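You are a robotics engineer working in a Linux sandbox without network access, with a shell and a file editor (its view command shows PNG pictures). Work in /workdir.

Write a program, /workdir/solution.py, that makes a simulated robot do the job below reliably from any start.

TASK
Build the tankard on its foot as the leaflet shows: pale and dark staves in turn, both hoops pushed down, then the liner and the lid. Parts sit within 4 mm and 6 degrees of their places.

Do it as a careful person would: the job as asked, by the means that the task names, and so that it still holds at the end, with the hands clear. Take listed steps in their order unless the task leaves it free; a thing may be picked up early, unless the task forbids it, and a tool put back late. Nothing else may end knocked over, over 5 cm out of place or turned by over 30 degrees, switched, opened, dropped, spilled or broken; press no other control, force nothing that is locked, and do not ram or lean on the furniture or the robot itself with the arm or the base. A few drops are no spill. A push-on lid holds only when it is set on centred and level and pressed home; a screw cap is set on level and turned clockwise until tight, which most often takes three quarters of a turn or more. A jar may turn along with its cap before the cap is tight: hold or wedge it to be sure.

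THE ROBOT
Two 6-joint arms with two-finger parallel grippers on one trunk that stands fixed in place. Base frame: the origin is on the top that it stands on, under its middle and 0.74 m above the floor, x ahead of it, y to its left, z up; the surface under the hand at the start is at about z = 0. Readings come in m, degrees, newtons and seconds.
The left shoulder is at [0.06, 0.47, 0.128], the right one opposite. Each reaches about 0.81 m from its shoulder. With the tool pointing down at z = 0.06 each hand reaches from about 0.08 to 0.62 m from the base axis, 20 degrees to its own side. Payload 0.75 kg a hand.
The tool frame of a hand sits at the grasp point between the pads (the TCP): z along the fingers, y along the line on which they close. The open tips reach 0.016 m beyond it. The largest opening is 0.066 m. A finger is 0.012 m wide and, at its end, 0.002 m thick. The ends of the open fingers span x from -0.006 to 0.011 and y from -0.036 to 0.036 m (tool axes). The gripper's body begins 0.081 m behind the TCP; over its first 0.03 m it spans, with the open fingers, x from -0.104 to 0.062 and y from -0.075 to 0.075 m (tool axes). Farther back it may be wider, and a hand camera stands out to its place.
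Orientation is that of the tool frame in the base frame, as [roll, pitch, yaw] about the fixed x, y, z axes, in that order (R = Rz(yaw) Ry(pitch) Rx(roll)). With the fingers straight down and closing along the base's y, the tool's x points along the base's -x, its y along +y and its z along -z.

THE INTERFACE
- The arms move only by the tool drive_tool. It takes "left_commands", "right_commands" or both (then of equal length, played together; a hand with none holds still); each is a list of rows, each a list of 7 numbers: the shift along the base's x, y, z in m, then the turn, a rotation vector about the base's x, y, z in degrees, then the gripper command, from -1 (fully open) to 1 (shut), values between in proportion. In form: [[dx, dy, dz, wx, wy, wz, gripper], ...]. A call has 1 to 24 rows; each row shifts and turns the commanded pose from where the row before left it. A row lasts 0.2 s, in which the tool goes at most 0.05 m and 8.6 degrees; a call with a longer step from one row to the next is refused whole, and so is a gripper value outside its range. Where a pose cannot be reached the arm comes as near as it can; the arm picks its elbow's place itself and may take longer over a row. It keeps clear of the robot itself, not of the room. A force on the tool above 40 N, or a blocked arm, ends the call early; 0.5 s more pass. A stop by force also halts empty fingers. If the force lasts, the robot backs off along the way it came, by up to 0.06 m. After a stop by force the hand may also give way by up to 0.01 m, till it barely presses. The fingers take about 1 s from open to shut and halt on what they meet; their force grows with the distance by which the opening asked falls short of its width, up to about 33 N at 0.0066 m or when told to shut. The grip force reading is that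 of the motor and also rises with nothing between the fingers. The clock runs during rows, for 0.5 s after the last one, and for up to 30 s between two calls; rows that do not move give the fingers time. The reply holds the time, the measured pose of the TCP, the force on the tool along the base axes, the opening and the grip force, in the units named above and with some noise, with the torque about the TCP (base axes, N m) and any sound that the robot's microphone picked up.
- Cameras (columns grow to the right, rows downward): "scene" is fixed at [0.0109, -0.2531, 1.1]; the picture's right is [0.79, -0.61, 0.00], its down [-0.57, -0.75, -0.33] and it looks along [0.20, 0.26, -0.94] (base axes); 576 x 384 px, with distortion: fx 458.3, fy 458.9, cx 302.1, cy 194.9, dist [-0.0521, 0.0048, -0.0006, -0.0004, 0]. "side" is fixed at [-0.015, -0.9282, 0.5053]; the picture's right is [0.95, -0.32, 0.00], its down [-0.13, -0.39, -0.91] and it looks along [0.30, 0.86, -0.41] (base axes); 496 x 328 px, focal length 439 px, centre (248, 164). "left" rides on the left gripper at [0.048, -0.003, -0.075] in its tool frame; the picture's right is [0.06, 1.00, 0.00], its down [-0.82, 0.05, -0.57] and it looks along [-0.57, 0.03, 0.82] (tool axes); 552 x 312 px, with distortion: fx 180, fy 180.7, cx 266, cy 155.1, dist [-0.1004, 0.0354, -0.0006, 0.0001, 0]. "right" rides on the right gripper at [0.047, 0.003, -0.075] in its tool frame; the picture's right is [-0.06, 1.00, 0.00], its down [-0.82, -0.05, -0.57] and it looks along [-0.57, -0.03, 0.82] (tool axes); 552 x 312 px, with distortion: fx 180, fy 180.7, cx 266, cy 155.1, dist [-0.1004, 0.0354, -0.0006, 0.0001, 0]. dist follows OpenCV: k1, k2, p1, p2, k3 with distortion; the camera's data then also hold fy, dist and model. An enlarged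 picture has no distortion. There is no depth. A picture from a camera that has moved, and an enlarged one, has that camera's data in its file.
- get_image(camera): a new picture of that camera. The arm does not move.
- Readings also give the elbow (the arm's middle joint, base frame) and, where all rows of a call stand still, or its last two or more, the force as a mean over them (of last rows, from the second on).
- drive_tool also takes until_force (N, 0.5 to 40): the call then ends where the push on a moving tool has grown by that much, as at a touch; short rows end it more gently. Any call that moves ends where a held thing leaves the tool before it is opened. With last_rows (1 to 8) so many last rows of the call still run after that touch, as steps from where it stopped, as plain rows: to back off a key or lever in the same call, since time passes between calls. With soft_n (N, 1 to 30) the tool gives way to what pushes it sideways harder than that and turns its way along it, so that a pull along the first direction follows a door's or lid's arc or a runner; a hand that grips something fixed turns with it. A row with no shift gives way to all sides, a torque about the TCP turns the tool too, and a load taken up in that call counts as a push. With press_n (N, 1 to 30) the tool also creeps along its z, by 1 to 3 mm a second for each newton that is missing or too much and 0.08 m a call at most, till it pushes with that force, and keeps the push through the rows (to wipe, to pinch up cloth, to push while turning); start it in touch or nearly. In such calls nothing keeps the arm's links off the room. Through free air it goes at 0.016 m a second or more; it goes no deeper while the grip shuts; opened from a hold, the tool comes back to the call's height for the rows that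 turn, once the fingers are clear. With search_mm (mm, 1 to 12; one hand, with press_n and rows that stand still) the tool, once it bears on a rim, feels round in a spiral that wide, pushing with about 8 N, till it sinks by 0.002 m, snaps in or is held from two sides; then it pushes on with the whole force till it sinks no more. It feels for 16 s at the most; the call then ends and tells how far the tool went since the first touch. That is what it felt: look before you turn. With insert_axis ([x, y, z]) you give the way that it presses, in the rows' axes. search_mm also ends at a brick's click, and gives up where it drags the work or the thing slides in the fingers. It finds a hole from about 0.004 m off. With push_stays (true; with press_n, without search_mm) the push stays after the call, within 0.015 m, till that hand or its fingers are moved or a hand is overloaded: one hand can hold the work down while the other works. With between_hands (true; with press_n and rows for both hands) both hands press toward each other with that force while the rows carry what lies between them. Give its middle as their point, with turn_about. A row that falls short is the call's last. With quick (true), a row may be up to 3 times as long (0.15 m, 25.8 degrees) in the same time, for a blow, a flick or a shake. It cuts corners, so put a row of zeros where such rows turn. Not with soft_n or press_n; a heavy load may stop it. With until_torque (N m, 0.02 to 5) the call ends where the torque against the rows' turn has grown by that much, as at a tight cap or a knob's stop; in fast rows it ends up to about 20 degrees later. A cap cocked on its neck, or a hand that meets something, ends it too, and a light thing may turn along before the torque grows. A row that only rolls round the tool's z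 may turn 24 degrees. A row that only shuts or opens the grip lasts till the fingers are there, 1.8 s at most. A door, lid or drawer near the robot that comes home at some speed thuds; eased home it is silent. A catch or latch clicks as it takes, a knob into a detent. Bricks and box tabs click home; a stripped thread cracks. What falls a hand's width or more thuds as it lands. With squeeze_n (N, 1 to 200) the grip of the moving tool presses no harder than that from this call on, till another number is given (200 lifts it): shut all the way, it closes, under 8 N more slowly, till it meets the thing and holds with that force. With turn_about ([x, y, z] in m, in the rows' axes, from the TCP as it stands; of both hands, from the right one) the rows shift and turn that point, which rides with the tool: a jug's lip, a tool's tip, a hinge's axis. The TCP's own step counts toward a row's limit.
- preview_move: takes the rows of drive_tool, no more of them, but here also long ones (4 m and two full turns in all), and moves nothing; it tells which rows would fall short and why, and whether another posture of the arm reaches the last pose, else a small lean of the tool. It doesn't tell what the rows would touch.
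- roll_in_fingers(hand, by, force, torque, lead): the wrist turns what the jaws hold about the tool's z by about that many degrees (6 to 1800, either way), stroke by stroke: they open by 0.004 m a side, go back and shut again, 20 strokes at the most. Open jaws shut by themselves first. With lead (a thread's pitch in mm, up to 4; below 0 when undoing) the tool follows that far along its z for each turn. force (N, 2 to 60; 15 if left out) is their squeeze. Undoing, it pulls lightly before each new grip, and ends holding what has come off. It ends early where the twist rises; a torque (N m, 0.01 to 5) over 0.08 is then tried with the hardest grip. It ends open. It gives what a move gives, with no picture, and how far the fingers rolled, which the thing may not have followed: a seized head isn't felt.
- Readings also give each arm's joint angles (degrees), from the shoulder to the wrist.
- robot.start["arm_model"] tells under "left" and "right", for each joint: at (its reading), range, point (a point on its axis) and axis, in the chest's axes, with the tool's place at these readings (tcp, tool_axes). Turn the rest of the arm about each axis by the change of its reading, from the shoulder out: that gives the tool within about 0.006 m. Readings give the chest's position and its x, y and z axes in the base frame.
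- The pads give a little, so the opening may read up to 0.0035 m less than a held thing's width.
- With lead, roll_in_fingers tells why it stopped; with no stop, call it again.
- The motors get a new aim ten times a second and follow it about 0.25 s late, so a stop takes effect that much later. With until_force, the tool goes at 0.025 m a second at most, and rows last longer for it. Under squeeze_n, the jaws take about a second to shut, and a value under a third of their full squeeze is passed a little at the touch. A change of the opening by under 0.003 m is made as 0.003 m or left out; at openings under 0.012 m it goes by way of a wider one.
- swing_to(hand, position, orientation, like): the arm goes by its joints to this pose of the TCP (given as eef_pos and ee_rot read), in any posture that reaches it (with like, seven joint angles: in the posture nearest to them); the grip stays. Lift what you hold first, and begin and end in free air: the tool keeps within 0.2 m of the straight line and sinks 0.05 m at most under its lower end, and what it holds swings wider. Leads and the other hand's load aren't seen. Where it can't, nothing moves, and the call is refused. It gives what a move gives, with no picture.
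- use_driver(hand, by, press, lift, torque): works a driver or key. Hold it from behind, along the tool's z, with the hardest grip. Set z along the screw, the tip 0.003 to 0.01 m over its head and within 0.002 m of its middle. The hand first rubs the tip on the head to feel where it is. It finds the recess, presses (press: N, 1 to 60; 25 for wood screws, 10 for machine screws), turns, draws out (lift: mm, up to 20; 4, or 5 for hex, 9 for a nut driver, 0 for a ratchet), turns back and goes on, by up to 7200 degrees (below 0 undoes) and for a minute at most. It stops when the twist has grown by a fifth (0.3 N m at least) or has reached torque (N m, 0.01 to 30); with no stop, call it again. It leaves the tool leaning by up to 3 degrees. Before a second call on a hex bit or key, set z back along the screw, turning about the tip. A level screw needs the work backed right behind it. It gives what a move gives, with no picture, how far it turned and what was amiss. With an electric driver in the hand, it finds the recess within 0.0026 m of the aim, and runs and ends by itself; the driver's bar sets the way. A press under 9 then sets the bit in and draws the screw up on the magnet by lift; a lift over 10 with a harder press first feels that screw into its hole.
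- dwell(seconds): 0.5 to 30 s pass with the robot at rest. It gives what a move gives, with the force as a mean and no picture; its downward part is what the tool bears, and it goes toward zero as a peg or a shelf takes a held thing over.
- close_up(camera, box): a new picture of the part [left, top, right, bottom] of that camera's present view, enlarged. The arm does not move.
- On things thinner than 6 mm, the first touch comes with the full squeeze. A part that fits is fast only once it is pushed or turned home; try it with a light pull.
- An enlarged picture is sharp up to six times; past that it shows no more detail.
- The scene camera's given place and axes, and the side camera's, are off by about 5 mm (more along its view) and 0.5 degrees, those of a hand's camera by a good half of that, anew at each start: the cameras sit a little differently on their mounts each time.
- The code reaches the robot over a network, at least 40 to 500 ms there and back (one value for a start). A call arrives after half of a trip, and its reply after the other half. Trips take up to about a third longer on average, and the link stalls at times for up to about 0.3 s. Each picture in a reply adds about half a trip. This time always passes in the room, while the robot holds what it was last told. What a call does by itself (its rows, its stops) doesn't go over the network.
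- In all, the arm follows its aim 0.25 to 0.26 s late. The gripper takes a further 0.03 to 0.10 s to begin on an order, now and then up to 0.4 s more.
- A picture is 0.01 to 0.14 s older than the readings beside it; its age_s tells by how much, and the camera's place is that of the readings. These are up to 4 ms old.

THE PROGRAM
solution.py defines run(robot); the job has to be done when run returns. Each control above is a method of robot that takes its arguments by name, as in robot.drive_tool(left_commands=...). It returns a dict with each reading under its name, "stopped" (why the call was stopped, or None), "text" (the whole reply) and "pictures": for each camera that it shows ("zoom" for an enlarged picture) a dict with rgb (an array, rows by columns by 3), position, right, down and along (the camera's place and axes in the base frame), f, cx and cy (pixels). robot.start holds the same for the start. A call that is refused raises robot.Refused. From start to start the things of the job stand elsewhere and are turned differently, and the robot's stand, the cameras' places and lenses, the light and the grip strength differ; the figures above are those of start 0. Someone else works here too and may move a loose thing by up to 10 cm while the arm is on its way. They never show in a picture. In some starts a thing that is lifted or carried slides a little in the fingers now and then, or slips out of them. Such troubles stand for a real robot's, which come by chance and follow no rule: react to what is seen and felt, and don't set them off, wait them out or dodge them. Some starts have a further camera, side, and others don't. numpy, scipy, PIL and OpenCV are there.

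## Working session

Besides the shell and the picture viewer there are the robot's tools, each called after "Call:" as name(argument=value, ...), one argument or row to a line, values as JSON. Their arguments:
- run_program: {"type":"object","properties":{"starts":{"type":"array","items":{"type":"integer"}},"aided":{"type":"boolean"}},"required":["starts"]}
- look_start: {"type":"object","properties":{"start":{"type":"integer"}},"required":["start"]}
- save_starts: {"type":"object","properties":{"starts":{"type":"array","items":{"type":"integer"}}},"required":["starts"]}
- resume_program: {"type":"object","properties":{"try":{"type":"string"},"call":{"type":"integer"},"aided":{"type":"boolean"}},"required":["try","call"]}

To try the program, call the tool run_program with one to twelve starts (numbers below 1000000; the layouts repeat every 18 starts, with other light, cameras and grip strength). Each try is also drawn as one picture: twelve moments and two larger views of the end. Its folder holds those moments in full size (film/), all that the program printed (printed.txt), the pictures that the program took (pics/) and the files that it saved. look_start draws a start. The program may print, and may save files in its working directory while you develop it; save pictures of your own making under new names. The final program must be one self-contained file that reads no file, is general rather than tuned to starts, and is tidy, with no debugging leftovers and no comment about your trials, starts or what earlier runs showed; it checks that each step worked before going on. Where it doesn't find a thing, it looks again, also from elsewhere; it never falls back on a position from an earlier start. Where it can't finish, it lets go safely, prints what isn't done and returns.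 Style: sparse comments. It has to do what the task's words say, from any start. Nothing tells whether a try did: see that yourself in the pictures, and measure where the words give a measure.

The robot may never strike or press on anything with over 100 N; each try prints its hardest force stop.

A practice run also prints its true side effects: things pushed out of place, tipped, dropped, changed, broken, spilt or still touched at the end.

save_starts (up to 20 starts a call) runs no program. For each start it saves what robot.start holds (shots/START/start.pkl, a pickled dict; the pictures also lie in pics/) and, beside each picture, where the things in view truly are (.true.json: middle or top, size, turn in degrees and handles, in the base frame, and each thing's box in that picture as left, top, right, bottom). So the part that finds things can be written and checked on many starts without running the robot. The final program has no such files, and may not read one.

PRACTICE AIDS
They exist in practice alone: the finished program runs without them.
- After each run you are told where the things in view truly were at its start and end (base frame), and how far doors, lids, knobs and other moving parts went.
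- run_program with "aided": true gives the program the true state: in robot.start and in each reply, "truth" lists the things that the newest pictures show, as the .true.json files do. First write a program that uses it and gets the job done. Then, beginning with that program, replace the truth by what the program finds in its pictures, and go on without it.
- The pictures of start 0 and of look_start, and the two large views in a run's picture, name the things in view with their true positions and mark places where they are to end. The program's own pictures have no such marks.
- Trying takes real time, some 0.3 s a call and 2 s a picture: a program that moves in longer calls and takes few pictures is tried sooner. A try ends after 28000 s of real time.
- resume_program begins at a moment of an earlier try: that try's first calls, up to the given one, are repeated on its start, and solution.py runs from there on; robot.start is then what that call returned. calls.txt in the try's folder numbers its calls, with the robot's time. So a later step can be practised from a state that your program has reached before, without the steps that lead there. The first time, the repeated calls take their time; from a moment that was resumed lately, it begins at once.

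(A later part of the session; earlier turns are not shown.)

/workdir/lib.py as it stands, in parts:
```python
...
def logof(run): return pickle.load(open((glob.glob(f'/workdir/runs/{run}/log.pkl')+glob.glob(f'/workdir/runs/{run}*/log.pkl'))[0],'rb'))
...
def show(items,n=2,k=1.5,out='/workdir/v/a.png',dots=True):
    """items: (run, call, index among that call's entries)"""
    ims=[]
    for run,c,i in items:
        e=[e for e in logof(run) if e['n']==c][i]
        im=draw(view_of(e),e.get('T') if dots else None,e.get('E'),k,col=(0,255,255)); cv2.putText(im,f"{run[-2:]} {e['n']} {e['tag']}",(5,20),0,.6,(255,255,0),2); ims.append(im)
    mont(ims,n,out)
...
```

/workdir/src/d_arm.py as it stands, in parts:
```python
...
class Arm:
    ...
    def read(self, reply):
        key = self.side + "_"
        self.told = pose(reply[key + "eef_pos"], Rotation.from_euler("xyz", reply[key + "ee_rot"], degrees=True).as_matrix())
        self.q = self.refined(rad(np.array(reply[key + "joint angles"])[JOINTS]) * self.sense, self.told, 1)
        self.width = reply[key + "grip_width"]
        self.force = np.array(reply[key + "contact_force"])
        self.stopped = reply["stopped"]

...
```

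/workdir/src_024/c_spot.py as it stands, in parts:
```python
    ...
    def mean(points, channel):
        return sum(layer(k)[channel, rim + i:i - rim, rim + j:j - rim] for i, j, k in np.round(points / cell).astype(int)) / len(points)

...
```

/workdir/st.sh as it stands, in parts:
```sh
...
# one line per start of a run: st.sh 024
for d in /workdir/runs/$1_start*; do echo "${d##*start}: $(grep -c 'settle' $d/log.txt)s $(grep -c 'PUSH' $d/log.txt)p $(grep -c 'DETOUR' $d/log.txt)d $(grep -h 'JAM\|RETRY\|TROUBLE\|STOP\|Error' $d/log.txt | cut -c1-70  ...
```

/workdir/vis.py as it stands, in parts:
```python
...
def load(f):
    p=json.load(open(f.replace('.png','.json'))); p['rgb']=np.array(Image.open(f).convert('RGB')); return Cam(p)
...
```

View /workdir/v/a.png

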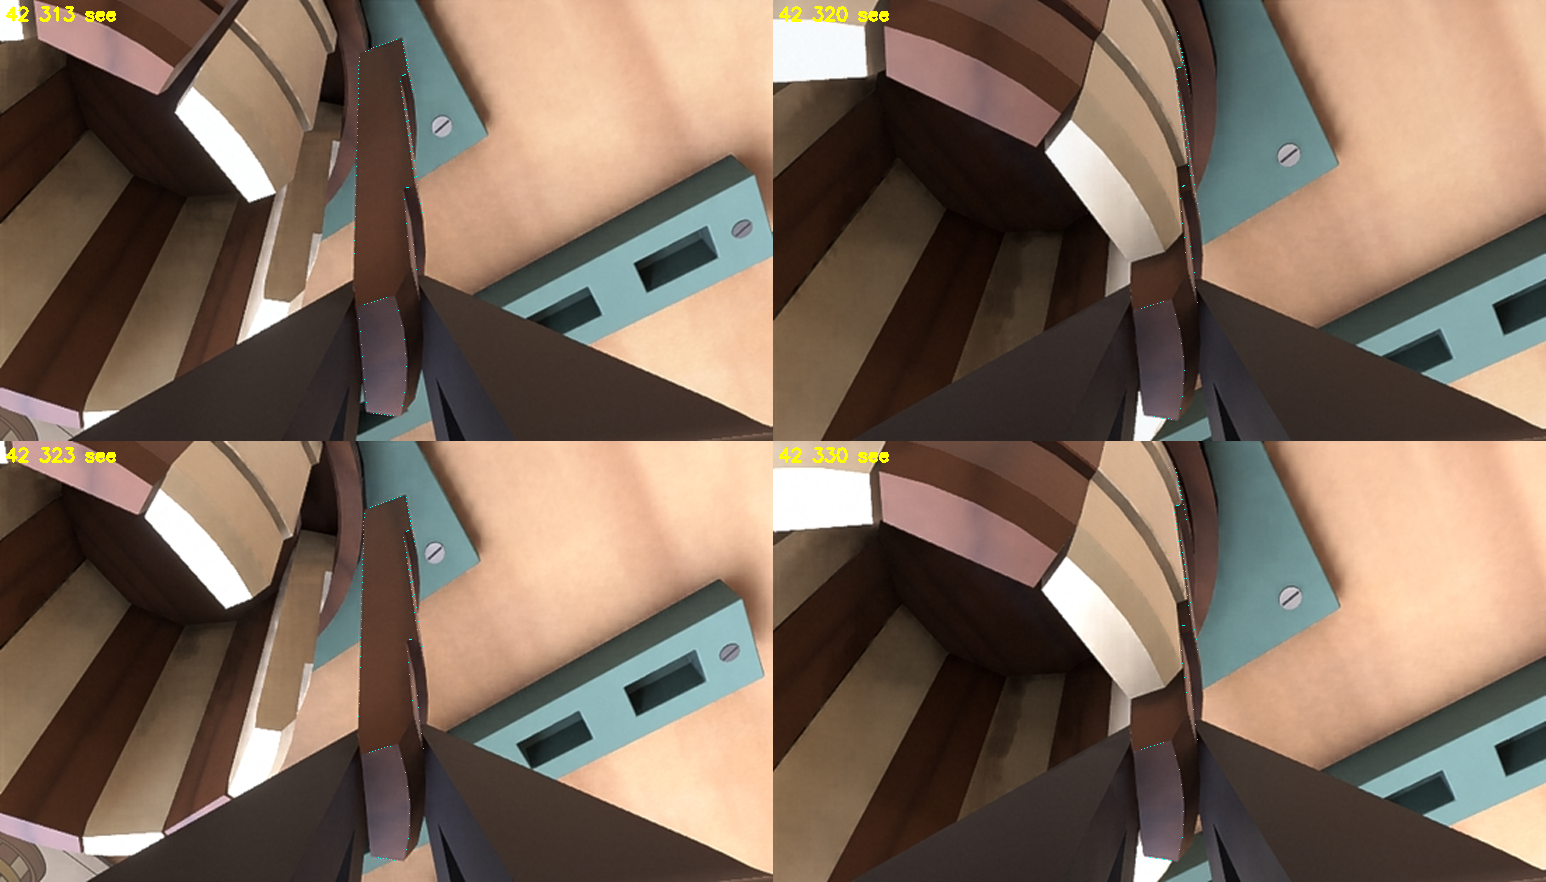

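```bash
cd /workdir && cat > t27.py <<'E'
import glob,re,numpy as np,collections
np.set_printoptions(precision=1,suppress=True,linewidth=200)
R=collections.defaultdict(list); S=collections.defaultdict(list); N=collections.Counter(); M=collections.Counter()
num=lambda s:[float(x) for x in re.findall(r'-?\d+\.?\d*',s)]
for f in glob.glob('runs/027_start*/log.txt')+glob.glob('runs/024_start*/log.txt'):
    L=open(f).read().split('TRUTH staves')[0].split('\n'); legs=[]; 
    for i,l in enumerate(L):
        if 'PLAN' in l: legs=[(a,int(b)) for a,b in re.findall(r"\('(\w+)', (\d+)",l)]; c0=None
        if ' see ' in l and legs:
            v=num(l.split(' see ')[1])
            if 'entry' in L[i-1] and i+2<len(L) and 'entry' in L[i+2]:
                a=np.radians(legs[0][1]); Q=np.array([[np.cos(a),np.sin(a),0],[-np.sin(a),np.cos(a),0],[0,0,1]])
                e0,e1=Q@num(L[i-1].split('entry')[1])[:3],Q@num(L[i+2].split('entry')[1])[:3]
                R[legs[0]].append([v[0]/c0,*e0,*(e1-e0)])
            else: c0=v[0]
        if 'entry' in l and 'fix' not in L[i-1] and 'entry' not in L[i-1] and legs: N[legs[0]]+=1
        if 'seat' in l and legs: S[legs[0]].append(num(l.split('seat')[1])[:3]); M[legs[0]]+=1; legs=legs[1:]
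for k in sorted(R,key=lambda k:k[1]):
    r=np.array(R[k]); print(k,M[k],N[k],'ratio %.2f'%r[:,0].mean(),'first',r[:,1:4].mean(0),'change',r[:,4:].mean(0),r[:,4:].std(0),'seat z max',np.array(S[k])[:,2].max())
E
python3 t27.py
```

```text
('right', 0) 10 10 ratio 0.89 first [-0.7 -1.5 -9.7] change [ 0.5 -0.1 -0. ] [0.7 0.5 0.2] seat z max 0.91
('left', 0) 15 18 ratio 0.63 first [-0.5  1.6 -9.4] change [ 0.6 -0.7 -0.2] [0.7 2.  0.6] seat z max 10.92
('left', 30) 6 6 ratio 0.94 first [-0.8  0.9 -6.4] change [ 0.4 -0.5 -0.1] [0.4 0.4 0.3] seat z max 0.22
('right', 30) 11 11 ratio 0.92 first [ -1.7  -0.8 -10.5] change [ 1.1 -0.  -0.2] [0.6 0.8 0.4] seat z max 0.88
('left', 60) 17 17 ratio 0.99 first [ 0.3  0.9 -7.3] change [-0.1 -0.2 -0.1] [0.5 0.5 0.9] seat z max 0.45
('right', 90) 15 15 ratio 1.02 first [ -1.8   1.6 -11.1] change [ 1.3 -0.1 -0.1] [0.6 0.2 0.5] seat z max 1.0
('left', 120) 11 15 ratio 0.98 first [ 0.  -0.2 -6.4] change [ 0.1 -0.1  0. ] [0.5 0.3 0.2] seat z max 0.45
('right', 120) 4 4 ratio 1.02 first [ -1.2   2.  -11.6] change [0.9 0.1 0.5] [0.4 0.3 0.9] seat z max 3.32
('right', 150) 14 24 ratio 0.61 first [-0.3  2.2 -9.9] change [-0.3  2.2  1. ] [1.2 1.9 1.1] seat z max 9.06
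('left', 150) 6 6 ratio 1.01 first [ 0.6 -0.6 -8.4] change [-0.1 -0.1 -0.1] [0.2 0.3 0.4] seat z max 0.81
('left', 180) 23 23 ratio 0.98 first [ 0.3 -1.1 -8.9] change [-0.  -0.1 -0. ] [0.6 0.6 1.1] seat z max 7.32
('right', 210) 15 15 ratio 1.02 first [ 0.9  1.5 -9.8] change [-0.4  0.1 -0.2] [0.9 1.  0.5] seat z max 1.81
('left', 240) 19 19 ratio 0.99 first [-0.8 -1.6 -8.6] change [0.7 0.2 0.1] [0.6 0.3 0.2] seat z max 4.94
('right', 270) 15 15 ratio 1.04 first [ 0.  -0.3 -5.9] change [ 0.2  0.1 -0.2] [0.7 0.3 0.3] seat z max 0.57
('right', 300) 14 14 ratio 0.95 first [ 0.4 -0.4 -6.1] change [-0.3 -0.1 -0.1] [0.4 0.3 0.3] seat z max 6.0
('left', 300) 1 1 ratio 0.97 first [-2.8  0.4 -9.9] change [ 2.2 -0.   0.5] [0. 0. 0.] seat z max 0.33
('right', 330) 15 15 ratio 0.93 first [-0.1  0.2 -6.7] change [-0.1 -0.1 -0. ] [0.5 0.5 0.3] seat z max 1.73
```

```bash
cd /workdir && cat src/b_vision.py | sed -n 60,208p; grep -n "def solid" -A22 src/a_math.py src/b_vision.py | head -40
```

```text
    return np.c_[r * c, r * s, np.full(n, z), -s, c, np.zeros(n), np.full(n, kind)]


def placed(T, edges):
    return np.c_[apply(T, edges[:, :3]), edges[:, 3:6] @ T[:3, :3].T, edges[:, 6]]


def solid(T, corners):
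    """The convex hull of some points of a thing at T, as a test of which points it hides from an eye."""
    planes = np.unique(ConvexHull(corners).equations.round(7), axis=0) @ inv(T)

    def hides(P, eye):
        rate = (P - eye) @ planes[:, :3].T
        t = -(planes[:, :3] @ eye + planes[:, 3]) / np.where(np.abs(rate) < 1e-9, 1e-9, rate)
        return np.where(rate < 0, t, 0).max(1).clip(0) < np.where(rate < 0, 1, t).min(1).clip(None, 1)
    return hides


def unhidden(edges, eye, solids, T=np.eye(4)):
    """Those edges of a thing at T that lie behind none of the solids."""
    for hides in solids:
        edges = edges[~hides(apply(T, edges[:, :3]), apply(T, eye))]
    return edges


def find_edges(view, T, edges, reach):
    """Looks across each model edge for the nearest strong one in the picture."""
    X = apply(T, edges[:, :3])
    uv = view.pixels(X)
    along = unit(view.pixels(X + 1e-4 * edges[:, 3:6] @ T[:3, :3].T) - uv)
    across = np.c_[-along[:, 1], along[:, 0]]
    s = np.arange(-reach - 3, reach + 3.01, 0.5)
    spots = uv[:, None] + s[:, None] * across[:, None]
    strip = sum(view.colours(spots + o * along[:, None]) for o in (-1, 0, 1)) / 3
    slope = 2 * gaussian_filter1d(strip, 1.5, axis=1, order=1)
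    kind = edges[:, 6].astype(int)
    power = np.where((kind == ANY)[:, None], norm(slope, axis=2) / 1.5, (slope * CONTRAST[kind][:, None]).sum(2))
    peak = np.zeros_like(power)
    peak[:, 6:-6] = power[:, 6:-6] * (power[:, 6:-6] >= np.maximum(power[:, 5:-7], power[:, 7:-5]))
    green = greenness(strip) > 0.025
    peak *= np.where((kind == GREEN_INSIDE)[:, None], np.roll(green, 5, 1), True)
    peak *= np.where((kind == GREEN_OUTSIDE)[:, None], np.roll(green, -5, 1), True)
    k = (np.sqrt(np.maximum(peak, 0)) * np.exp(-0.5 * (s / reach) ** 2)).argmax(1).clip(1, len(s) - 2)
    i = np.arange(len(k))
    a, b, c = power[i, k - 1], power[i, k], power[i, k + 1]
    offset = s[k] + 0.25 * np.clip((a - c) / np.minimum(a - 2 * b + c, -1e-6), -1, 1)
    return uv + offset[:, None] * across, across, peak[i, k] > 3.0


class Fit:
    """Pose T of a thing in the camera's frame, fitted to its edges.

    model(eye) gives the edges that can be seen from eye. spread is the prior's
    covariance in the thing's own frame.
    """

    def __init__(self, views, model, T, spread, reaches, start=None):
        prior = np.linalg.inv(spread)
        x = np.zeros(6) if start is None else twist_of(inv(T) @ start)
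        self.T, self.cov = T @ twist(x), np.linalg.inv(prior)
        self.count, self.share, self.info, self.x = 0, 0.0, np.zeros((6, 6)), x
        for reach in reaches:
            edges = model(inv(self.T)[:3, 3])
            found, total = [], 0
            for view in views:
                seen = edges[view.shows(apply(self.T, edges[:, :3]))]
                if len(seen):
                    uv, across, ok = find_edges(view, self.T, seen, reach)
                    found.append((view, seen[ok, :3], uv[ok], across[ok]))
                    total += len(seen)
            if not sum(len(f[1]) for f in found):
                self.count, self.share = 0, 0.0
                return

            def misses(y):
                M = T @ twist(y)
                return np.concatenate([((v.pixels(apply(M, P)) - uv) * n).sum(1) for v, P, uv, n in found])

            for scale in np.maximum(0.35, reach * np.array([0.4, 0.25, 0.15, 0.12])):
                r = misses(x)
                J = np.stack([(misses(x + d) - r) / 1e-5 for d in np.eye(6) * 1e-5], 1)
                w = 1 / (1 + (r / scale / 2) ** 2) ** 2 / (1.5 * scale) ** 2
                self.info = J.T @ (J * w[:, None])
                x = x - np.linalg.solve(self.info + prior, J.T @ (w * r) + prior @ x)
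            self.T, self.cov = T @ twist(x), np.linalg.inv(self.info + prior)
            self.count = int((np.abs(misses(x)) < 0.8).sum())
            self.share = self.count / total
        self.x = x


def spread_of(shifts, turns, frame=np.eye(4)):
    """Covariance of a pose from deviations in m and degrees, given in a frame that is fixed to the thing."""
    A = np.kron(np.eye(2), frame[:3, :3])
    A[:3, 3:] = np.cross(frame[:3, 3], frame[:3, :3].T).T
    return A @ np.diag(np.r_[np.broadcast_to(shifts, 3), rad(np.broadcast_to(turns, 3))] ** 2) @ A.T


def twists(X):
    M = np.tile(np.eye(4), (len(X), 1, 1))
    M[:, :3, :3], M[:, :3, 3] = Rotation.from_rotvec(X[:, 3:]).as_matrix(), X[:, :3]
    return M


def contrast(views, edges, poses, gap):
    """For each pose, how strongly the pictures change across the edges."""
    total = 0
    for view in views:
        turned = poses[:, :3, :3].transpose(0, 2, 1)
        X = edges[:, :3] @ turned + poses[:, None, :3, 3]
        uv = view.pixels(X)
        across = unit(view.pixels(X + 1e-4 * edges[:, 3:6] @ turned) - uv)[..., ::-1] * [-gap, gap]
        step = view.colours(uv + across) - view.colours(uv - across)
        kind = edges[:, 6].astype(int)
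        power = np.where(kind == ANY, norm(step, axis=2) / 1.5, (step * CONTRAST[kind]).sum(2))
        total = total + (np.tanh(power / 35) * view.shows(X)).mean(1)
    return total


def search(views, model, T, spread, draws=700):
    """A Fit that looks all over the prior, from coarse to fine."""
    rng, prior = np.random.default_rng(0), np.linalg.inv(spread)
    edges, fits = model(inv(T)[:3, 3])[::2], [Fit(views, model, T, spread, (6, 4, 2.5, 2))]
    if len(edges) < 8:
        return fits[0]
    uv = [views[0].pixels(apply(T @ M, edges[:, :3])) for M in twists(rng.multivariate_normal(np.zeros(6), spread, 40))]
    blur = np.median(norm(uv - np.mean(uv, 0), axis=2))
    reaches = [r for r in (20, 13, 8) if r < 1.2 * blur] + [5, 3, 2]
    fits.append(Fit(views, model, T, spread, reaches))
    for _ in range(3):
        X = np.zeros((1, 6))
        for k in range(4):
            X = X[rng.integers(len(X), size=draws)] + 0.45 ** k * rng.multivariate_normal(np.zeros(6), spread, draws)
            X = X[np.argsort(-contrast(views, edges, T @ twists(X), max(2, 0.4 * blur * 0.55 ** k)))[:25]]
            fits.append(Fit(views, model, T, spread, reaches[min(k, len(reaches) - 3):], T @ twist(X[0])))
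        best = max(fits, key=lambda f: f.count - 0.5 * f.x @ prior @ f.x)
        if not 0.2 < best.share < 0.72:
            break
    return best


def fuse(fits, spread):
    """One step from the prior pose that suits fits from several cameras, none of them trusted too far."""
    prior = np.linalg.inv(spread)
    info, pull = prior, np.zeros(6)
    for fit in fits:
        depth = np.r_[0.012 * inv(fit.T)[:3, 3], 0, 0, 0]
        soften = np.linalg.inv(9 * np.eye(6) + fit.info @ (fit.doubt + np.outer(depth, depth)))
        info, pull = info + soften @ fit.info, pull + soften @ (fit.info + prior) @ fit.x
    return twist(np.linalg.solve(info, pull))
src/b_vision.py:67:def solid(T, corners):
src/b_vision.py-68-    """The convex hull of some points of a thing at T, as a test of which points it hides from an eye."""
src/b_vision.py-69-    planes = np.unique(ConvexHull(corners).equations.round(7), axis=0) @ inv(T)
src/b_vision.py-70-
src/b_vision.py-71-    def hides(P, eye):
src/b_vision.py-72-        rate = (P - eye) @ planes[:, :3].T
src/b_vision.py-73-        t = -(planes[:, :3] @ eye + planes[:, 3]) / np.where(np.abs(rate) < 1e-9, 1e-9, rate)
src/b_vision.py-74-        return np.where(rate < 0, t, 0).max(1).clip(0) < np.where(rate < 0, 1, t).min(1).clip(None, 1)
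src/b_vision.py-75-    return hides
src/b_vision.py-76-
src/b_vision.py-77-
src/b_vision.py-78-def unhidden(edges, eye, solids, T=np.eye(4)):
src/b_vision.py-79-    """Those edges of a thing at T that lie behind none of the solids."""
src/b_vision.py-80-    for hides in solids:
src/b_vision.py-81-        edges = edges[~hides(apply(T, edges[:, :3]), apply(T, eye))]
src/b_vision.py-82-    return edges
src/b_vision.py-83-
src/b_vision.py-84-
src/b_vision.py-85-def find_edges(view, T, edges, reach):
src/b_vision.py-86-    """Looks across each model edge for the nearest strong one in the picture."""
src/b_vision.py-87-    X = apply(T, edges[:, :3])
src/b_vision.py-88-    uv = view.pixels(X)
src/b_vision.py-89-    along = unit(view.pixels(X + 1e-4 * edges[:, 3:6] @ T[:3, :3].T) - uv)
```

```bash
cd /workdir; for s in 51 41; do echo == $s; awk '/TRUTH staves/{f=1} f' runs/027_start$s/log.txt | grep 'PLAN\|TRUTH\|PUSH\|seat\|INSPECT\|RETRY' | sed 's/  */ /g; s/staves.*zmax//; s/\.00//g' | cut -c1-150; done
```

```text
== 51
[383] TRUTH  71 tilt 0
[401] PLAN plain hoop 16.34 left 0 73 [26.93 39.65]
[440] INSPECT plain hoop 0.73 [ 1.23 -0.13 0.47] [ 0.05 -0.56 -0.16]
[441] TRUTH plain hoop 12  71 tilt 3 | plain [ 2. 0. 52.] 1
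[449] PUSH plain hoop left 26.60 118.75 [-1.77 0.83 1.47] [-3.1 7. 6.5]
[462] INSPECT plain hoop 0.72 [ 1.03 -0.01 0.37] [ 0.17 -0.93 -0.22]
[463] TRUTH plain hoop 12  71 tilt 1 | plain [ 1. 0. 52.] 0
[475] PLAN handle hoop 7.27 right 15 141.31 [ 0. -78.43]
[534] seat [-0.46 -0.39 2.72] [ 0.45 -0.19 0.08] [1.1 3.4 5.1]
[549] INSPECT handle hoop 0.83 [ 0.07 -2.35 -0.47] [ 4.2 -1.54 -0.58]
[550] TRUTH handle hoop 12  71 tilt 1 | plain [ 1. 0. 52.] 1 | handle [ 1. -21. 83.] 5 -90
[559] PUSH handle hoop left -54.80 58.28 [ 0.88 -0.76 -2.65] [-8. 13.8 5.4]
[572] INSPECT handle hoop 0.83 [-0.12 -2.32 -0.58] [ 2.71 -1.55 -1.18]
[573] TRUTH handle hoop 12  71 tilt 1 | plain [ 1. -1. 52.] 1 | handle [ 0. -22. 83.] 3 -91
[579] PLAN liner 23.52 left 20 62.09 [18.05 26.53]
[618] seat [-0.22 0.59 -0.72] [-0.2 -0.33 -0.05] [-1.9 5.5 4.5]
[633] INSPECT liner 0.86 [-0.48 -0.42 -0.57] [-0.27 0.01 0.01]
[634] TRUTH liner 12  71 tilt 1 | plain [ 1. 0. 52.] 1 | handle [ 0. -21. 83.] 5 -91 | steel [ 0. -2. 88.] 0
[640] INSPECT handle hoop 0.84 [-0.75 -1.99 -0.5 ] [ 4.31 -1.97 -1.29]
[641] TRUTH handle hoop 12  71 tilt 1 | plain [ 1. 0. 52.] 1 | handle [ 0. -21. 83.] 5 -91 | steel [ 0. -2. 88.] 0
[647] PLAN lid 15.37 right 15 -150.61 [0.78 1.36]
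[682] seat [ 1.74 -0.06 0.82] [-0.12 0.27 0.16] [-6.7 -9.3 4.8]
[697] INSPECT lid 0.76 [ 3.97 -4.03 0.67] [ 0.62 1.07 -1.28]
[698] TRUTH lid 12  71 tilt 3 | plain [ 2. -1. 52.] 1 | handle [ 2. -23. 83.] 5 -91 | steel [ 2. -3. 88.] 2 | tankard [ 4. -5. 165.] 2
[705] PUSH lid left 20.88 117.22 [-1.27 0.57 4.15] [-5.6 12.5 4.8]
[718] INSPECT lid 0.78 [ 2.94 -4.79 0.64] [ 0.82 0.47 -0.62]
[719] TRUTH lid 12  71 tilt 3 | plain [ 2. -1. 52.] 1 | handle [ 2. -24. 83.] 5 -91 | steel [ 2. -4. 88.] 1 | tankard [ 3. -6. 165.] 1
[727] PUSH lid left 21.36 119.61 [0.33 0.24 3.38] [-8.3 13.9 1.8]
[740] INSPECT lid 0.76 [ 2.68 -4.29 0.57] [ 0.7 0.33 -0.87]
[741] TRUTH lid 12  71 tilt 3 | plain [ 2. -1. 52.] 1 | handle [ 1. -23. 83.] 5 -91 | steel [ 1. -4. 88.] 1 | tankard [ 3. -6. 165.] 1
[748] PUSH lid left 22.04 119.47 [-0.45 -0.35 4.22] [-8.6 15.4 1.4]
[761] INSPECT lid 0.75 [ 2.54 -4.84 0.6 ] [ 0.82 0.34 -1. ]
[762] TRUTH lid 12  71 tilt 3 | plain [ 2. -2. 52.] 1 | handle [ 1. -23. 83.] 6 -91 | steel [ 1. -4. 88.] 1 | tankard [ 2. -6. 165.] 1
[771] PUSH lid left 21.61 120.39 [-1.14 0.12 4.22] [-5.5 6.9 6.3]
[784] INSPECT lid 0.76 [ 2.52 -4.74 0.5 ] [ 0.73 0.3 -1.11]
[785] TRUTH lid 12  71 tilt 3 | plain [ 1. -2. 52.] 1 | handle [ 1. -23. 83.] 6 -91 | steel [ 1. -4. 88.] 1 | tankard [ 2. -6. 165.] 1
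[793] PUSH lid left 21.99 120.31 [-1.06 -0.94 4.52] [-10.4 14. 2. ]
[806] INSPECT lid 0.53 [-0.13 -3.13 2.94] [ 1.16 1.2 -2.47]
[807] TRUTH lid 12  71 tilt 3 | plain [ 2. -2. 52.] 1 | handle [ 2. -24. 83.] 6 -91 | steel [ 2. -4. 88.] 2 | tankard [ 3. -8. 165.] 2
[810] TRUTH end 12  71 tilt 3 | plain [ 2. -2. 52.] 1 | handle [ 2. -24. 83.] 6 -91 | steel [ 2. -4. 88.] 2 | tankard [ 3. -8. 165.] 2
== 41
[373] TRUTH  71 tilt 0
[401] PLAN plain hoop 17.65 left 0 -94.16 [-26.93 39.65]
[440] INSPECT plain hoop 0.75 [-0.72 0.08 0.59] [ 0.32 -1.32 -0.06]
[441] TRUTH plain hoop 12  71 tilt 1 | plain [ 0. 0. 52.] 0
[449] PUSH plain hoop left 23.40 60.83 [ 0.34 -0.66 -0.24] [-10.6 11.7 1.7]
[462] INSPECT plain hoop 0.72 [-0.81 0.05 0.55] [ 0.54 -2.15 0.01]
[463] TRUTH plain hoop 12  71 tilt 1 | plain [ 0. 0. 52.] 0
[469] PLAN handle hoop 3.31 right 15 -61.07 [ 0. -78.43]
[498] seat [ 0.3 -0.29 0.35] [ 0.21 -0.15 -0.12] [-0.9 -0.5 5.1]
[513] INSPECT handle hoop 0.74 [ 1.37 -0.58 0.43] [1.75 2.57 0.51]
[514] TRUTH handle hoop 12  71 tilt 1 | plain [ 0. 0. 52.] 1 | handle [ 0. -21. 85.] 4 -89
[522] PUSH handle hoop left -34.64 134.30 [-2.13 0.22 -2.77] [-4.1 5.6 6.7]
[535] INSPECT handle hoop 0.84 [ 1.16 -1.51 0.41] [2.63 1.91 0.14]
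[536] TRUTH handle hoop 12  71 tilt 2 | plain [ 0. -1. 52.] 1 | handle [ 1. -21. 84.] 4 -90
[542] PLAN liner 30.50 left 30 14.49 [24.22 21.04]
[610] RETRY liner it does not go in
[643] PLAN liner 30.61 left 30 14.48 [24.22 21.04]
[713] seat [0.53 0.1 0.97] [-0.68 0.2 0.51] [-5.3 4.3 4. ]
[728] INSPECT liner 0.87 [ 1.88 -0.33 0.1 ] [-0.3 0.33 -0.08]
[729] TRUTH liner 12  71 tilt 3 | plain [ 1. 0. 52.] 0 | handle [ 3. -21. 83.] 6 -89 | steel [ 4. -1. 88.] 1
[735] INSPECT handle hoop 0.81 [ 3.71 -2.22 -0.35] [3.83 3.25 0.78]
[736] TRUTH handle hoop 12  71 tilt 3 | plain [ 1. 0. 52.] 0 | handle [ 3. -21. 83.] 6 -89 | steel [ 4. -1. 88.] 1
[745] PUSH handle hoop left -49.89 133.67 [-0.13 1.2 -7.6 ] [-6.5 9.8 1.6]
[758] INSPECT handle hoop 0.82 [ 3.06 -2.86 0.23] [4.12 2.42 0.05]
[759] TRUTH handle hoop 12  71 tilt 3 | plain [ 1. -1. 52.] 0 | handle [ 2. -22. 84.] 5 -90 | steel [ 3. -2. 88.] 1
[766] PUSH handle hoop left -47.10 118.40 [-0.03 0.17 -4.84] [-11.6 17.3 1.3]
[779] INSPECT handle hoop 0.80 [ 3.43 -3.26 -0.2 ] [3.86 2.7 0.57]
[780] TRUTH handle hoop 12  71 tilt 3 | plain [ 1. -1. 52.] 0 | handle [ 2. -22. 84.] 6 -89 | steel [ 3. -3. 88.] 1
[787] PUSH handle hoop left -45.24 118.20 [-0.22 -0.85 -8.01] [-5.1 7.8 2.2]
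[800] INSPECT handle hoop 0.83 [ 1.82 -3.1 -0.18] [4.47 0.25 1.35]
[801] TRUTH handle hoop 12  71 tilt 2 | plain [ 1. -1. 52.] 0 | handle [ 2. -22. 84.] 5 -89 | steel [ 2. -2. 88.] 1
[812] PLAN lid 23.26 right 20 -106.07 [0.45 0.77]
[837] seat [2.31 0.18 0.15] [-0.2 0.08 0.47] [-1.5 -3.1 12.4]
[852] INSPECT lid 0.77 [ 3.12 -1.2 0.34] [ 0.02 -0.1 -0.58]
[853] TRUTH lid 12  71 tilt 2 | plain [ 1. 0. 52.] 0 | handle [ 3. -21. 84.] 5 -88 | steel [ 3. -2. 88.] 1 | tankard [ 4. -3. 165.] 1
[861] PUSH lid left 25.54 115.14 [-0.62 0.65 4.76] [-5. 6.8 5.5]
[874] INSPECT lid 0.77 [ 2.98 -2.12 0.28] [ 0.15 -0.11 0.6 ]
[875] TRUTH lid 12  71 tilt 2 | plain [ 1. 0. 52.] 0 | handle [ 3. -22. 83.] 5 -88 | steel [ 3. -2. 88.] 1 | tankard [ 4. -4. 165.] 1
[882] PUSH lid left 25.12 116.30 [0.53 0.36 4.07] [-6.4 8.7 5.3]
[895] INSPECT lid 0.78 [ 2.65 -2.19 0.29] [ 0.15 -0.25 -0.85]
[896] TRUTH lid 12  71 tilt 2 | plain [ 1. 0. 52.] 0 | handle [ 3. -22. 83.] 5 -88 | steel [ 3. -2. 88.] 1 | tankard [ 4. -4. 165.] 1
[899] TRUTH end 12  71 tilt 2 | plain [ 1. 0. 52.] 0 | handle [ 3. -22. 83.] 5 -88 | steel [ 3. -2. 88.] 1 | tankard [ 4. -4. 165.] 1
```

```bash
cd /workdir && for d in runs/02[347]_start* runs/026*; do n=$(grep -c 'INSPECT handle' $d/log.txt); [ $n -gt 0 ] && echo "${d##*/} $(grep 'INSPECT handle' $d/log.txt | head -4 | sed 's/.*hoop 0...//; s/  */ /g; s/\[ /[/g' | python3 -c "
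import sys,re
for l in sys.stdin:
    v=[float(x) for x in re.findall(r'-?\d+\.?\d*',l)]; print('(%.0f %.0f %.1f|%.1f %.1f %.0f)'%tuple(v[:6]),end=' ')") T $(grep TRUTH $d/log.txt | grep -o 'handle \[[^|]*' | sed 's/.*\] //' | awk '{printf "%s/%s ",$1,$2}' | cut -c1-60)"; done
```

```text
023_start19 (3 -0 -1.5|3.8 1.7 0) (1 -2 -0.7|2.4 0.8 1)  T 4/-90.00 3/-89.00 4/-89.00 4/-89.00 4/-89.00 
023_start21 (2 -1 -2.3|4.3 0.7 0) (1 -3 -1.0|2.5 -0.1 0)  T 4/-90.00 3/-90.00 3/-90.00 3/-90.00 3/-90.00 
023_start22 (2 -1 -1.1|4.7 0.7 0) (0 -2 -1.6|2.2 0.4 -0)  T 5/-90.00 2/-91.00 3/-90.00 3/-90.00 3/-90.00 
023_start28 (3 -0 -1.1|3.8 1.5 0) (1 -2 -1.2|2.4 1.0 0)  T 4/-90.00 3/-90.00 5/-91.00 5/-91.00 5/-91.00 
023_start32 (1 -1 -1.8|4.8 -1.0 0) (-0 -2 -1.4|2.9 -0.6 0)  T 5/-90.00 3/-90.00 7/-90.00 
024_start20 (0 -2 0.4|4.3 0.1 -0) (0 -1 -0.7|2.6 -0.1 0) (0 -1 0.4|4.1 1.0 -2)  T 4/-90.00 3/-90.00 4/-92.00 4/-92.00 5/-92.00 5/-92.00 
024_start24 (-0 -2 0.3|4.5 -1.0 -0) (0 -1 -0.6|2.5 -0.1 -0) (0 -2 -0.6|3.5 0.0 -1)  T 5/-90.00 3/-90.00 4/-91.00 4/-91.00 4/-91.00 4/-91.00 4/-91.
024_start32 (-1 -2 0.2|4.1 -2.0 -1) (-1 -2 -0.2|4.2 -1.9 -1) (-1 -2 -0.2|4.2 -1.9 -1)  T 5/-91.00 5/-91.00 5/-91.00 5/-90.00 
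024_start34 (0 -1 0.5|3.5 1.3 1) (1 -2 -0.3|3.0 1.1 0) (1 -1 -0.6|3.8 1.2 1)  T 4/-90.00 4/-90.00 4/-89.00 4/-89.00 4/-90.00 4/-90.00 
024_start35 (-0 -2 0.7|4.7 -0.6 -1) (-1 -2 -0.4|2.5 -1.7 -1) (-1 -1 -1.0|2.9 -1.9 -1)  T 5/-91.00 3/-91.00 3/-91.00 3/-91.00 4/-91.00 4/-91.00 
027_start38 (-1 0 1.1|1.5 -0.9 -1) (0 -2 -0.3|3.5 0.8 -2) (1 -2 -0.4|4.3 1.5 -3)  T 2/-91.00 4/-92.00 5/-93.00 5/-93.00 5/-93.00 5/-93.00 
027_start41 (1 -1 0.4|1.8 2.6 1) (1 -2 0.4|2.6 1.9 0) (4 -2 -0.3|3.8 3.2 1) (3 -3 0.2|4.1 2.4 0)  T 4/-89.00 4/-90.00 6/-89.00 6/-89.00 5/-90.00 6/-89.00 5/-89.
027_start43 (0 -2 -0.1|4.0 -0.9 -1) (0 -1 -0.6|2.4 -0.1 -1) (0 -2 -0.8|4.4 0.4 -1)  T 4/-90.00 3/-91.00 5/-91.00 5/-91.00 5/-91.00 5/-91.00 
027_start44 (-1 -2 -0.0|3.1 -2.5 0) (-1 -1 -0.2|2.0 -1.3 0) (-1 -2 -0.2|4.1 -1.6 -0)  T 4/-90.00 2/-90.00 4/-90.00 4/-90.00 4/-90.00 4/-90.00 
027_start46 (-0 -2 -0.2|3.7 0.3 -0) (-0 -2 -0.5|2.9 -0.1 -0) (2 -2 -0.7|4.1 0.1 0)  T 4/-90.00 3/-90.00 4/-90.00 4/-90.00 4/-90.00 4/-90.00 
027_start49 (1 -0 2.8|3.1 -0.4 -0) (2 0 0.2|-0.9 2.8 -0) (1 -0 2.9|3.3 -0.4 0)  T 3/-90.00 4/-90.00 3/-90.00 3/-90.00 3/-90.00 3/-90.00 
027_start50 (2 -1 2.0|3.6 2.1 -1) (1 -1 1.8|2.9 1.5 0) (2 -2 0.9|4.3 1.7 -1)  T 4/-91.00 4/-90.00 5/-91.00 5/-91.00 5/-91.00 5/-91.00 
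027_start51 (0 -2 -0.5|4.2 -1.5 -1) (-0 -2 -0.6|2.7 -1.6 -1) (-1 -2 -0.5|4.3 -2.0 -1)  T 5/-90.00 3/-91.00 5/-91.00 5/-91.00 5/-91.00 5/-91.00 5/-91.
```

```bash
cd /workdir && export OMP_NUM_THREADS=1 && cat > t26.py <<'E'
from lib import *
L=logof('027_start38')
ns=[e['n'] for e in L if e['tag']=='see' and e['shape']=='HANDLED']
print(sorted(set(ns)))
last=sorted(set(ns))[-1]
show([('027_start38',last,0),('027_start38',last,1)],2,1.5)
E
python3 t26.py; grep -h 'place\|mark' -i shots/0/pics/*scene*.true.json | head -3; python3 -c "
import json,glob
d=json.load(open(glob.glob('/workdir/shots/0/pics/*scene*.true.json')[0])); print(d.keys()); print([t for t in d['things'] if 'hoop' in t['name']])"
```

```text
[386, 387, 388, 389, 465, 469, 476, 481, 483, 492, 494, 496, 498, 519, 542, 643]
dict_keys(['time_s', 'things'])
[{'name': 'plain hoop', 'centre': [0.119, 0.286, 0.008], 'size': [0.099, 0.099, 0.016], 'yaw': 166.0, 'tilt': 0, 'foot_top_z': [0.0, 0.016], 'box': [186, 136, 225, 173]}, {'name': 'handle hoop', 'centre': [0.339, -0.383, 0.016], 'size': [0.137, 0.095, 0.07], 'yaw': -160.0, 'tilt': 28, 'foot_top_z': [-0.047, 0.079], 'box': [438, 281, 475, 337]}]
```

View /workdir/v/a.png

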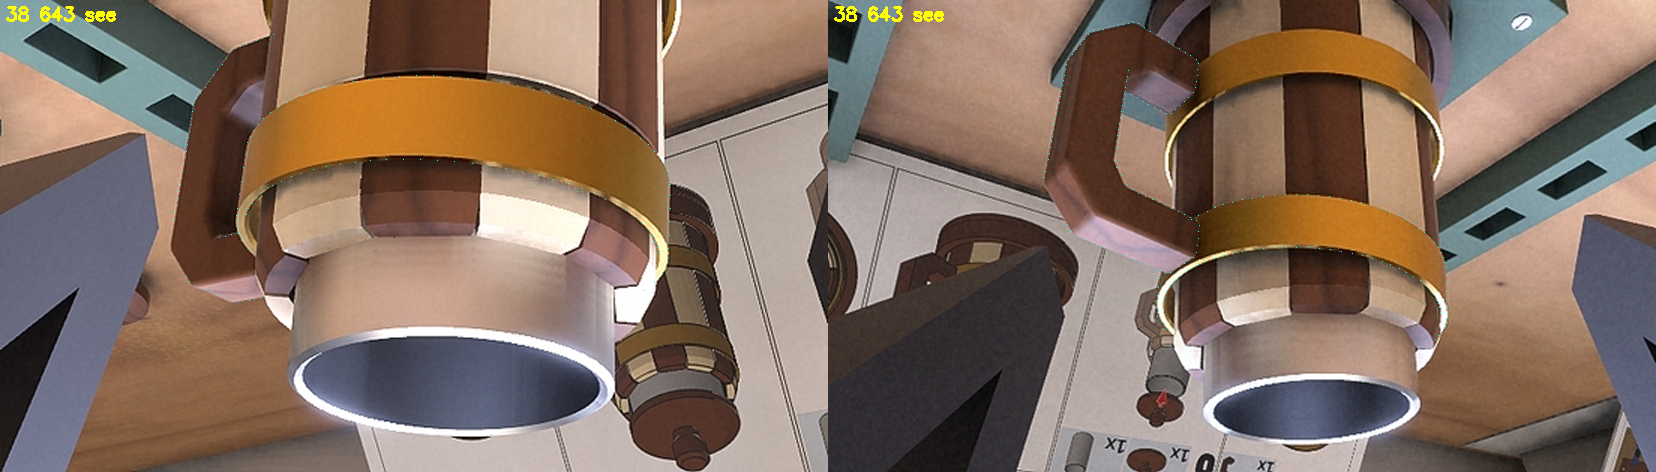

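```bash
cd /workdir && grep -h TEXT runs/027_start*/log.txt | cut -d']' -f2- | sed 's/[0-9.]\+/N/g' | sort | uniq -c | sort -rn | cut -c1-200 | head -8; awk '/PLAN liner/{f=1} /INSPECT liner/{f=0} f' runs/027_start41/log.txt | grep -v 'settle' | sed 's/  */ /g' | cut -c1-110 | sed -n '4,48p'
```

```text
      1  TEXT ['stopped in row N (left hand): the held thing left the tool; the commanded pose is now the measured one']
[553] see left 119 0.86 [ 0.2 -3.52 0.21 0.34 0.43 0.89]
[557] fix right (358, 0.73) [-0.21 -0.17 0.01 0.03 -0.01 0.02]
[558] see left 123 0.92 [ 1.15 -0.94 0.7 0.1 -0.13 0.14]
[559] fix left None [0. 0. 0. 0. 0. 0.]
[560] see left 122 0.95 [-0.02 -0.03 0.08 -0.04 0.04 -0.01]
[560] see right 103 0.75 [-5.63 1.11 0.03 0.57 0.79 0.08]
[560] fused [-3.18 0.75 -0.35 0.39 0.41 0.04]
[560] see right 341 0.78 [ 4.24 2.76 -1.72 -0.05 0.02 0.12]
[569] entry [-0.32 0.01 -3.21] [0.09 0.31 0.19]
[570] entry [ 1.8 -1.83 -3.21] [-0.14 -0.04 0.17]
[572] see left 118 0.89 [ 0.09 -1.33 0.15 -0.26 0.19 0.2 ]
[573] fix left None [0. 0. 0. 0. 0. 0.]
[574] see left 120 0.92 [ 0.01 -0.01 0. -0. -0.01 0. ]
[574] see right 109 0.77 [-5.88 0.77 -0.1 0.57 1.13 0.13]
[574] fused [-3.43 0.41 -0.45 0.37 0.58 0.08]
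[574] see right 317 0.72 [ 7. -0.37 -1.6 -0.25 -0.05 -0.08]
[574] sway [2.41 1.4 0. ] [ 2.5 -2.67 0. ]
[577] entry [ 0.6 -2.31 -3.25] [-0.33 -0.03 -0.34]
[578] entry [ 1.18 -2.9 -3.09] [-0.44 -0.05 -0.24]
[580] see left 127 0.95 [ 0.38 -1.03 -0.26 -0.03 -0.03 0.17]
[581] fix left None [0. 0. 0. 0. 0. 0.]
[582] see left 124 0.95 [-0.01 -0.01 0.02 -0.01 0.01 -0. ]
[582] see right 107 0.76 [-6.2 0.94 -0.02 0.57 1.25 0.17]
[582] fused [-3.53 0.55 -0.38 0.36 0.61 0.06]
[582] see right 298 0.68 [ 7.11 -1.93 -1.38 -0.31 0.02 0.02]
[582] sway [2.41 1.4 0. ] [ 2.84 -3.91 0. ]
[590] entry [ 1.9 -1.99 -3.35] [-0.27 -0.04 -0.2 ]
[591] entry [ 2.36 -2.38 -3.29] [-0.18 0.07 0.04]
[593] see left 123 0.92 [-0.08 -0.95 0.41 -0.24 0.2 0.14]
[594] fix left None [0. 0. 0. 0. 0. 0.]
[595] see left 122 0.93 [ 0.01 0. -0. 0. -0. 0. ]
[595] see right 104 0.88 [-5.17 1.05 0.66 0.67 0.33 0.11]
[595] fused [-2.77 0.7 0.23 0.48 0.21 0.07]
[595] see right 292 0.67 [ 7.29 -2.21 -1.02 -0.25 0.15 0.28]
[595] sway [2.41 1.4 0. ] [ 3.25 -4.06 0. ]
[598] entry [ 1.53 -2.19 -2.44] [-0.36 -0.18 -0.15]
[599] entry [ 1.7 -2.23 -2.55] [-0.33 -0.17 -0.14]
[601] see left 125 0.93 [ 0.73 -0.82 0.16 -0.06 -0.13 0.07]
[602] fix left None [0. 0. 0. 0. 0. 0.]
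[603] see left 127 0.96 [ 0.01 -0. -0.01 0.01 -0.01 0. ]
[603] see right 105 0.74 [-5.14 0.73 -0.07 0.52 0.64 0.15]
[603] fused [-2.96 0.42 -0.45 0.35 0.34 0.08]
[603] see right 277 0.63 [ 7.7 -2.7 -0.98 -0.12 0.1 0.25]
[603] sway [2.41 1.4 0. ] [ 3.61 -4.58 0. ]
[608] entry [ 1.74 -2.46 -3. ] [-0.3 -0.02 -0.21]
```

```bash
cd /workdir && export OMP_NUM_THREADS=1 && grep -c 'fix .* None' runs/027_start*/log.txt | tr '\n' ' '; for s in 38 41 43 44 46 49 50 51; do echo "$s $(awk '/PLAN liner/{f=1} /INSPECT liner/{f=0} f' runs/027_start$s/log.txt | grep 'PLAN\|fused\|entry' | sed 's/  */ /g' | cut -d']' -f2 | cut -c1-30 | head -7 | tr '\n' ';')"; done; cat > t26.py <<'E'
from lib import *
show([('027_start41',559,0),('027_start41',560,0),('027_start41',560,1),('027_start41',560,2)],2,1.4)
E
python3 t26.py
```

```text
runs/027_start38/log.txt:6 runs/027_start41/log.txt:11 runs/027_start42/log.txt:0 runs/027_start43/log.txt:0 runs/027_start44/log.txt:0 runs/027_start45/log.txt:0 runs/027_start46/log.txt:3 runs/027_start47/log.txt:0 runs/027_start48/log.txt:0 runs/027_start49/log.txt:0 runs/027_start50/log.txt:0 runs/027_start51/log.txt:0 38  PLAN liner 40.73 left 35.00 6; fused [-2.11 0.48 -0.09 0.26 ; entry [ 2.91 -1.75 0.26; entry [ 4.85 -4.93 0.61; fused [-1.96 0.37 -0.37 0.24 ; entry [ 0.24 -0.84 -3.19; entry [ 1.62 -2.78 -3.27;
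41  PLAN liner 30.50 left 30.00 1; fused [-3.18 0.75 -0.35 0.39 ; entry [-0.32 0.01 -3.21; entry [ 1.8 -1.83 -3.21; fused [-3.43 0.41 -0.45 0.37 ; entry [ 0.6 -2.31 -3.25; entry [ 1.18 -2.9 -3.09;
43  PLAN liner 30.29 left 30.00 -; fused [-0.09 0.91 -1.64 0.03 ; entry [ 0.51 -2.62 -5.92; fused [ 0.07 1.7 -2.81 0.2 0.; entry [ 4.24 -1.07 -4.35; fused [ 0.05 1.59 -2.71 0.23 ; entry [ 1.47 -0.11 -12.27;
44  PLAN liner 25.89 left 25.00 7; fused [-0.3 0.53 -0.11 0.12 -; entry [ 0.43 -0.56 -16.66; fused [-0.62 -0.2 -1.37 -0.08; entry [ 0.86 -0.52 -17.2 ; fused [-0.9 -0.45 -1.59 -0.02;
46  PLAN liner 35.78 left 35.00 1; PLAN liner 36.07 left 35.00 2; fused [-2.99 1.02 -0.72 0.59 ; entry [ 0.67 -0.39 -4.03; entry [ 3.07 -1.13 -4.47; fused [-2.71 0.67 -0.82 0.49 ; entry [ -0.49 1.49 -10.1 ;
49  PLAN liner 15.14 left 15.00 6; fused [-0.59 -0.28 -1.23 0.07; entry [ -0.86 0.25 -10.39; fused [-0.79 -0.05 -1.59 -0.0; entry [ -0.25 -0.05 -11.14; fused [-0.68 0.68 -1.25 0.45 ;
50  PLAN liner 40.52 left 40.00 -; fused [ 1.14 1.14 -0.88 0.37 ; entry [ 0.22 1.26 -10.7 ; fused [ 0.75 -1.09 -1.02 -0.4; entry [ 0.71 0.25 -10.77; fused [ 0.17 0.6 -0.9 -0.15 0;
51  PLAN liner 23.52 left 20.00 6; fused [-0.6 -0.25 -1.17 0.14 ; entry [ 1.12 -1.51 -5.57; fused [-1. -0.64 -1.78 -0.11 ; entry [ 0.57 -2.82 -4.75; fused [-0.47 -0.06 -0.6 0.14 ; entry [ -0.7 -0.13 -12.28;
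```

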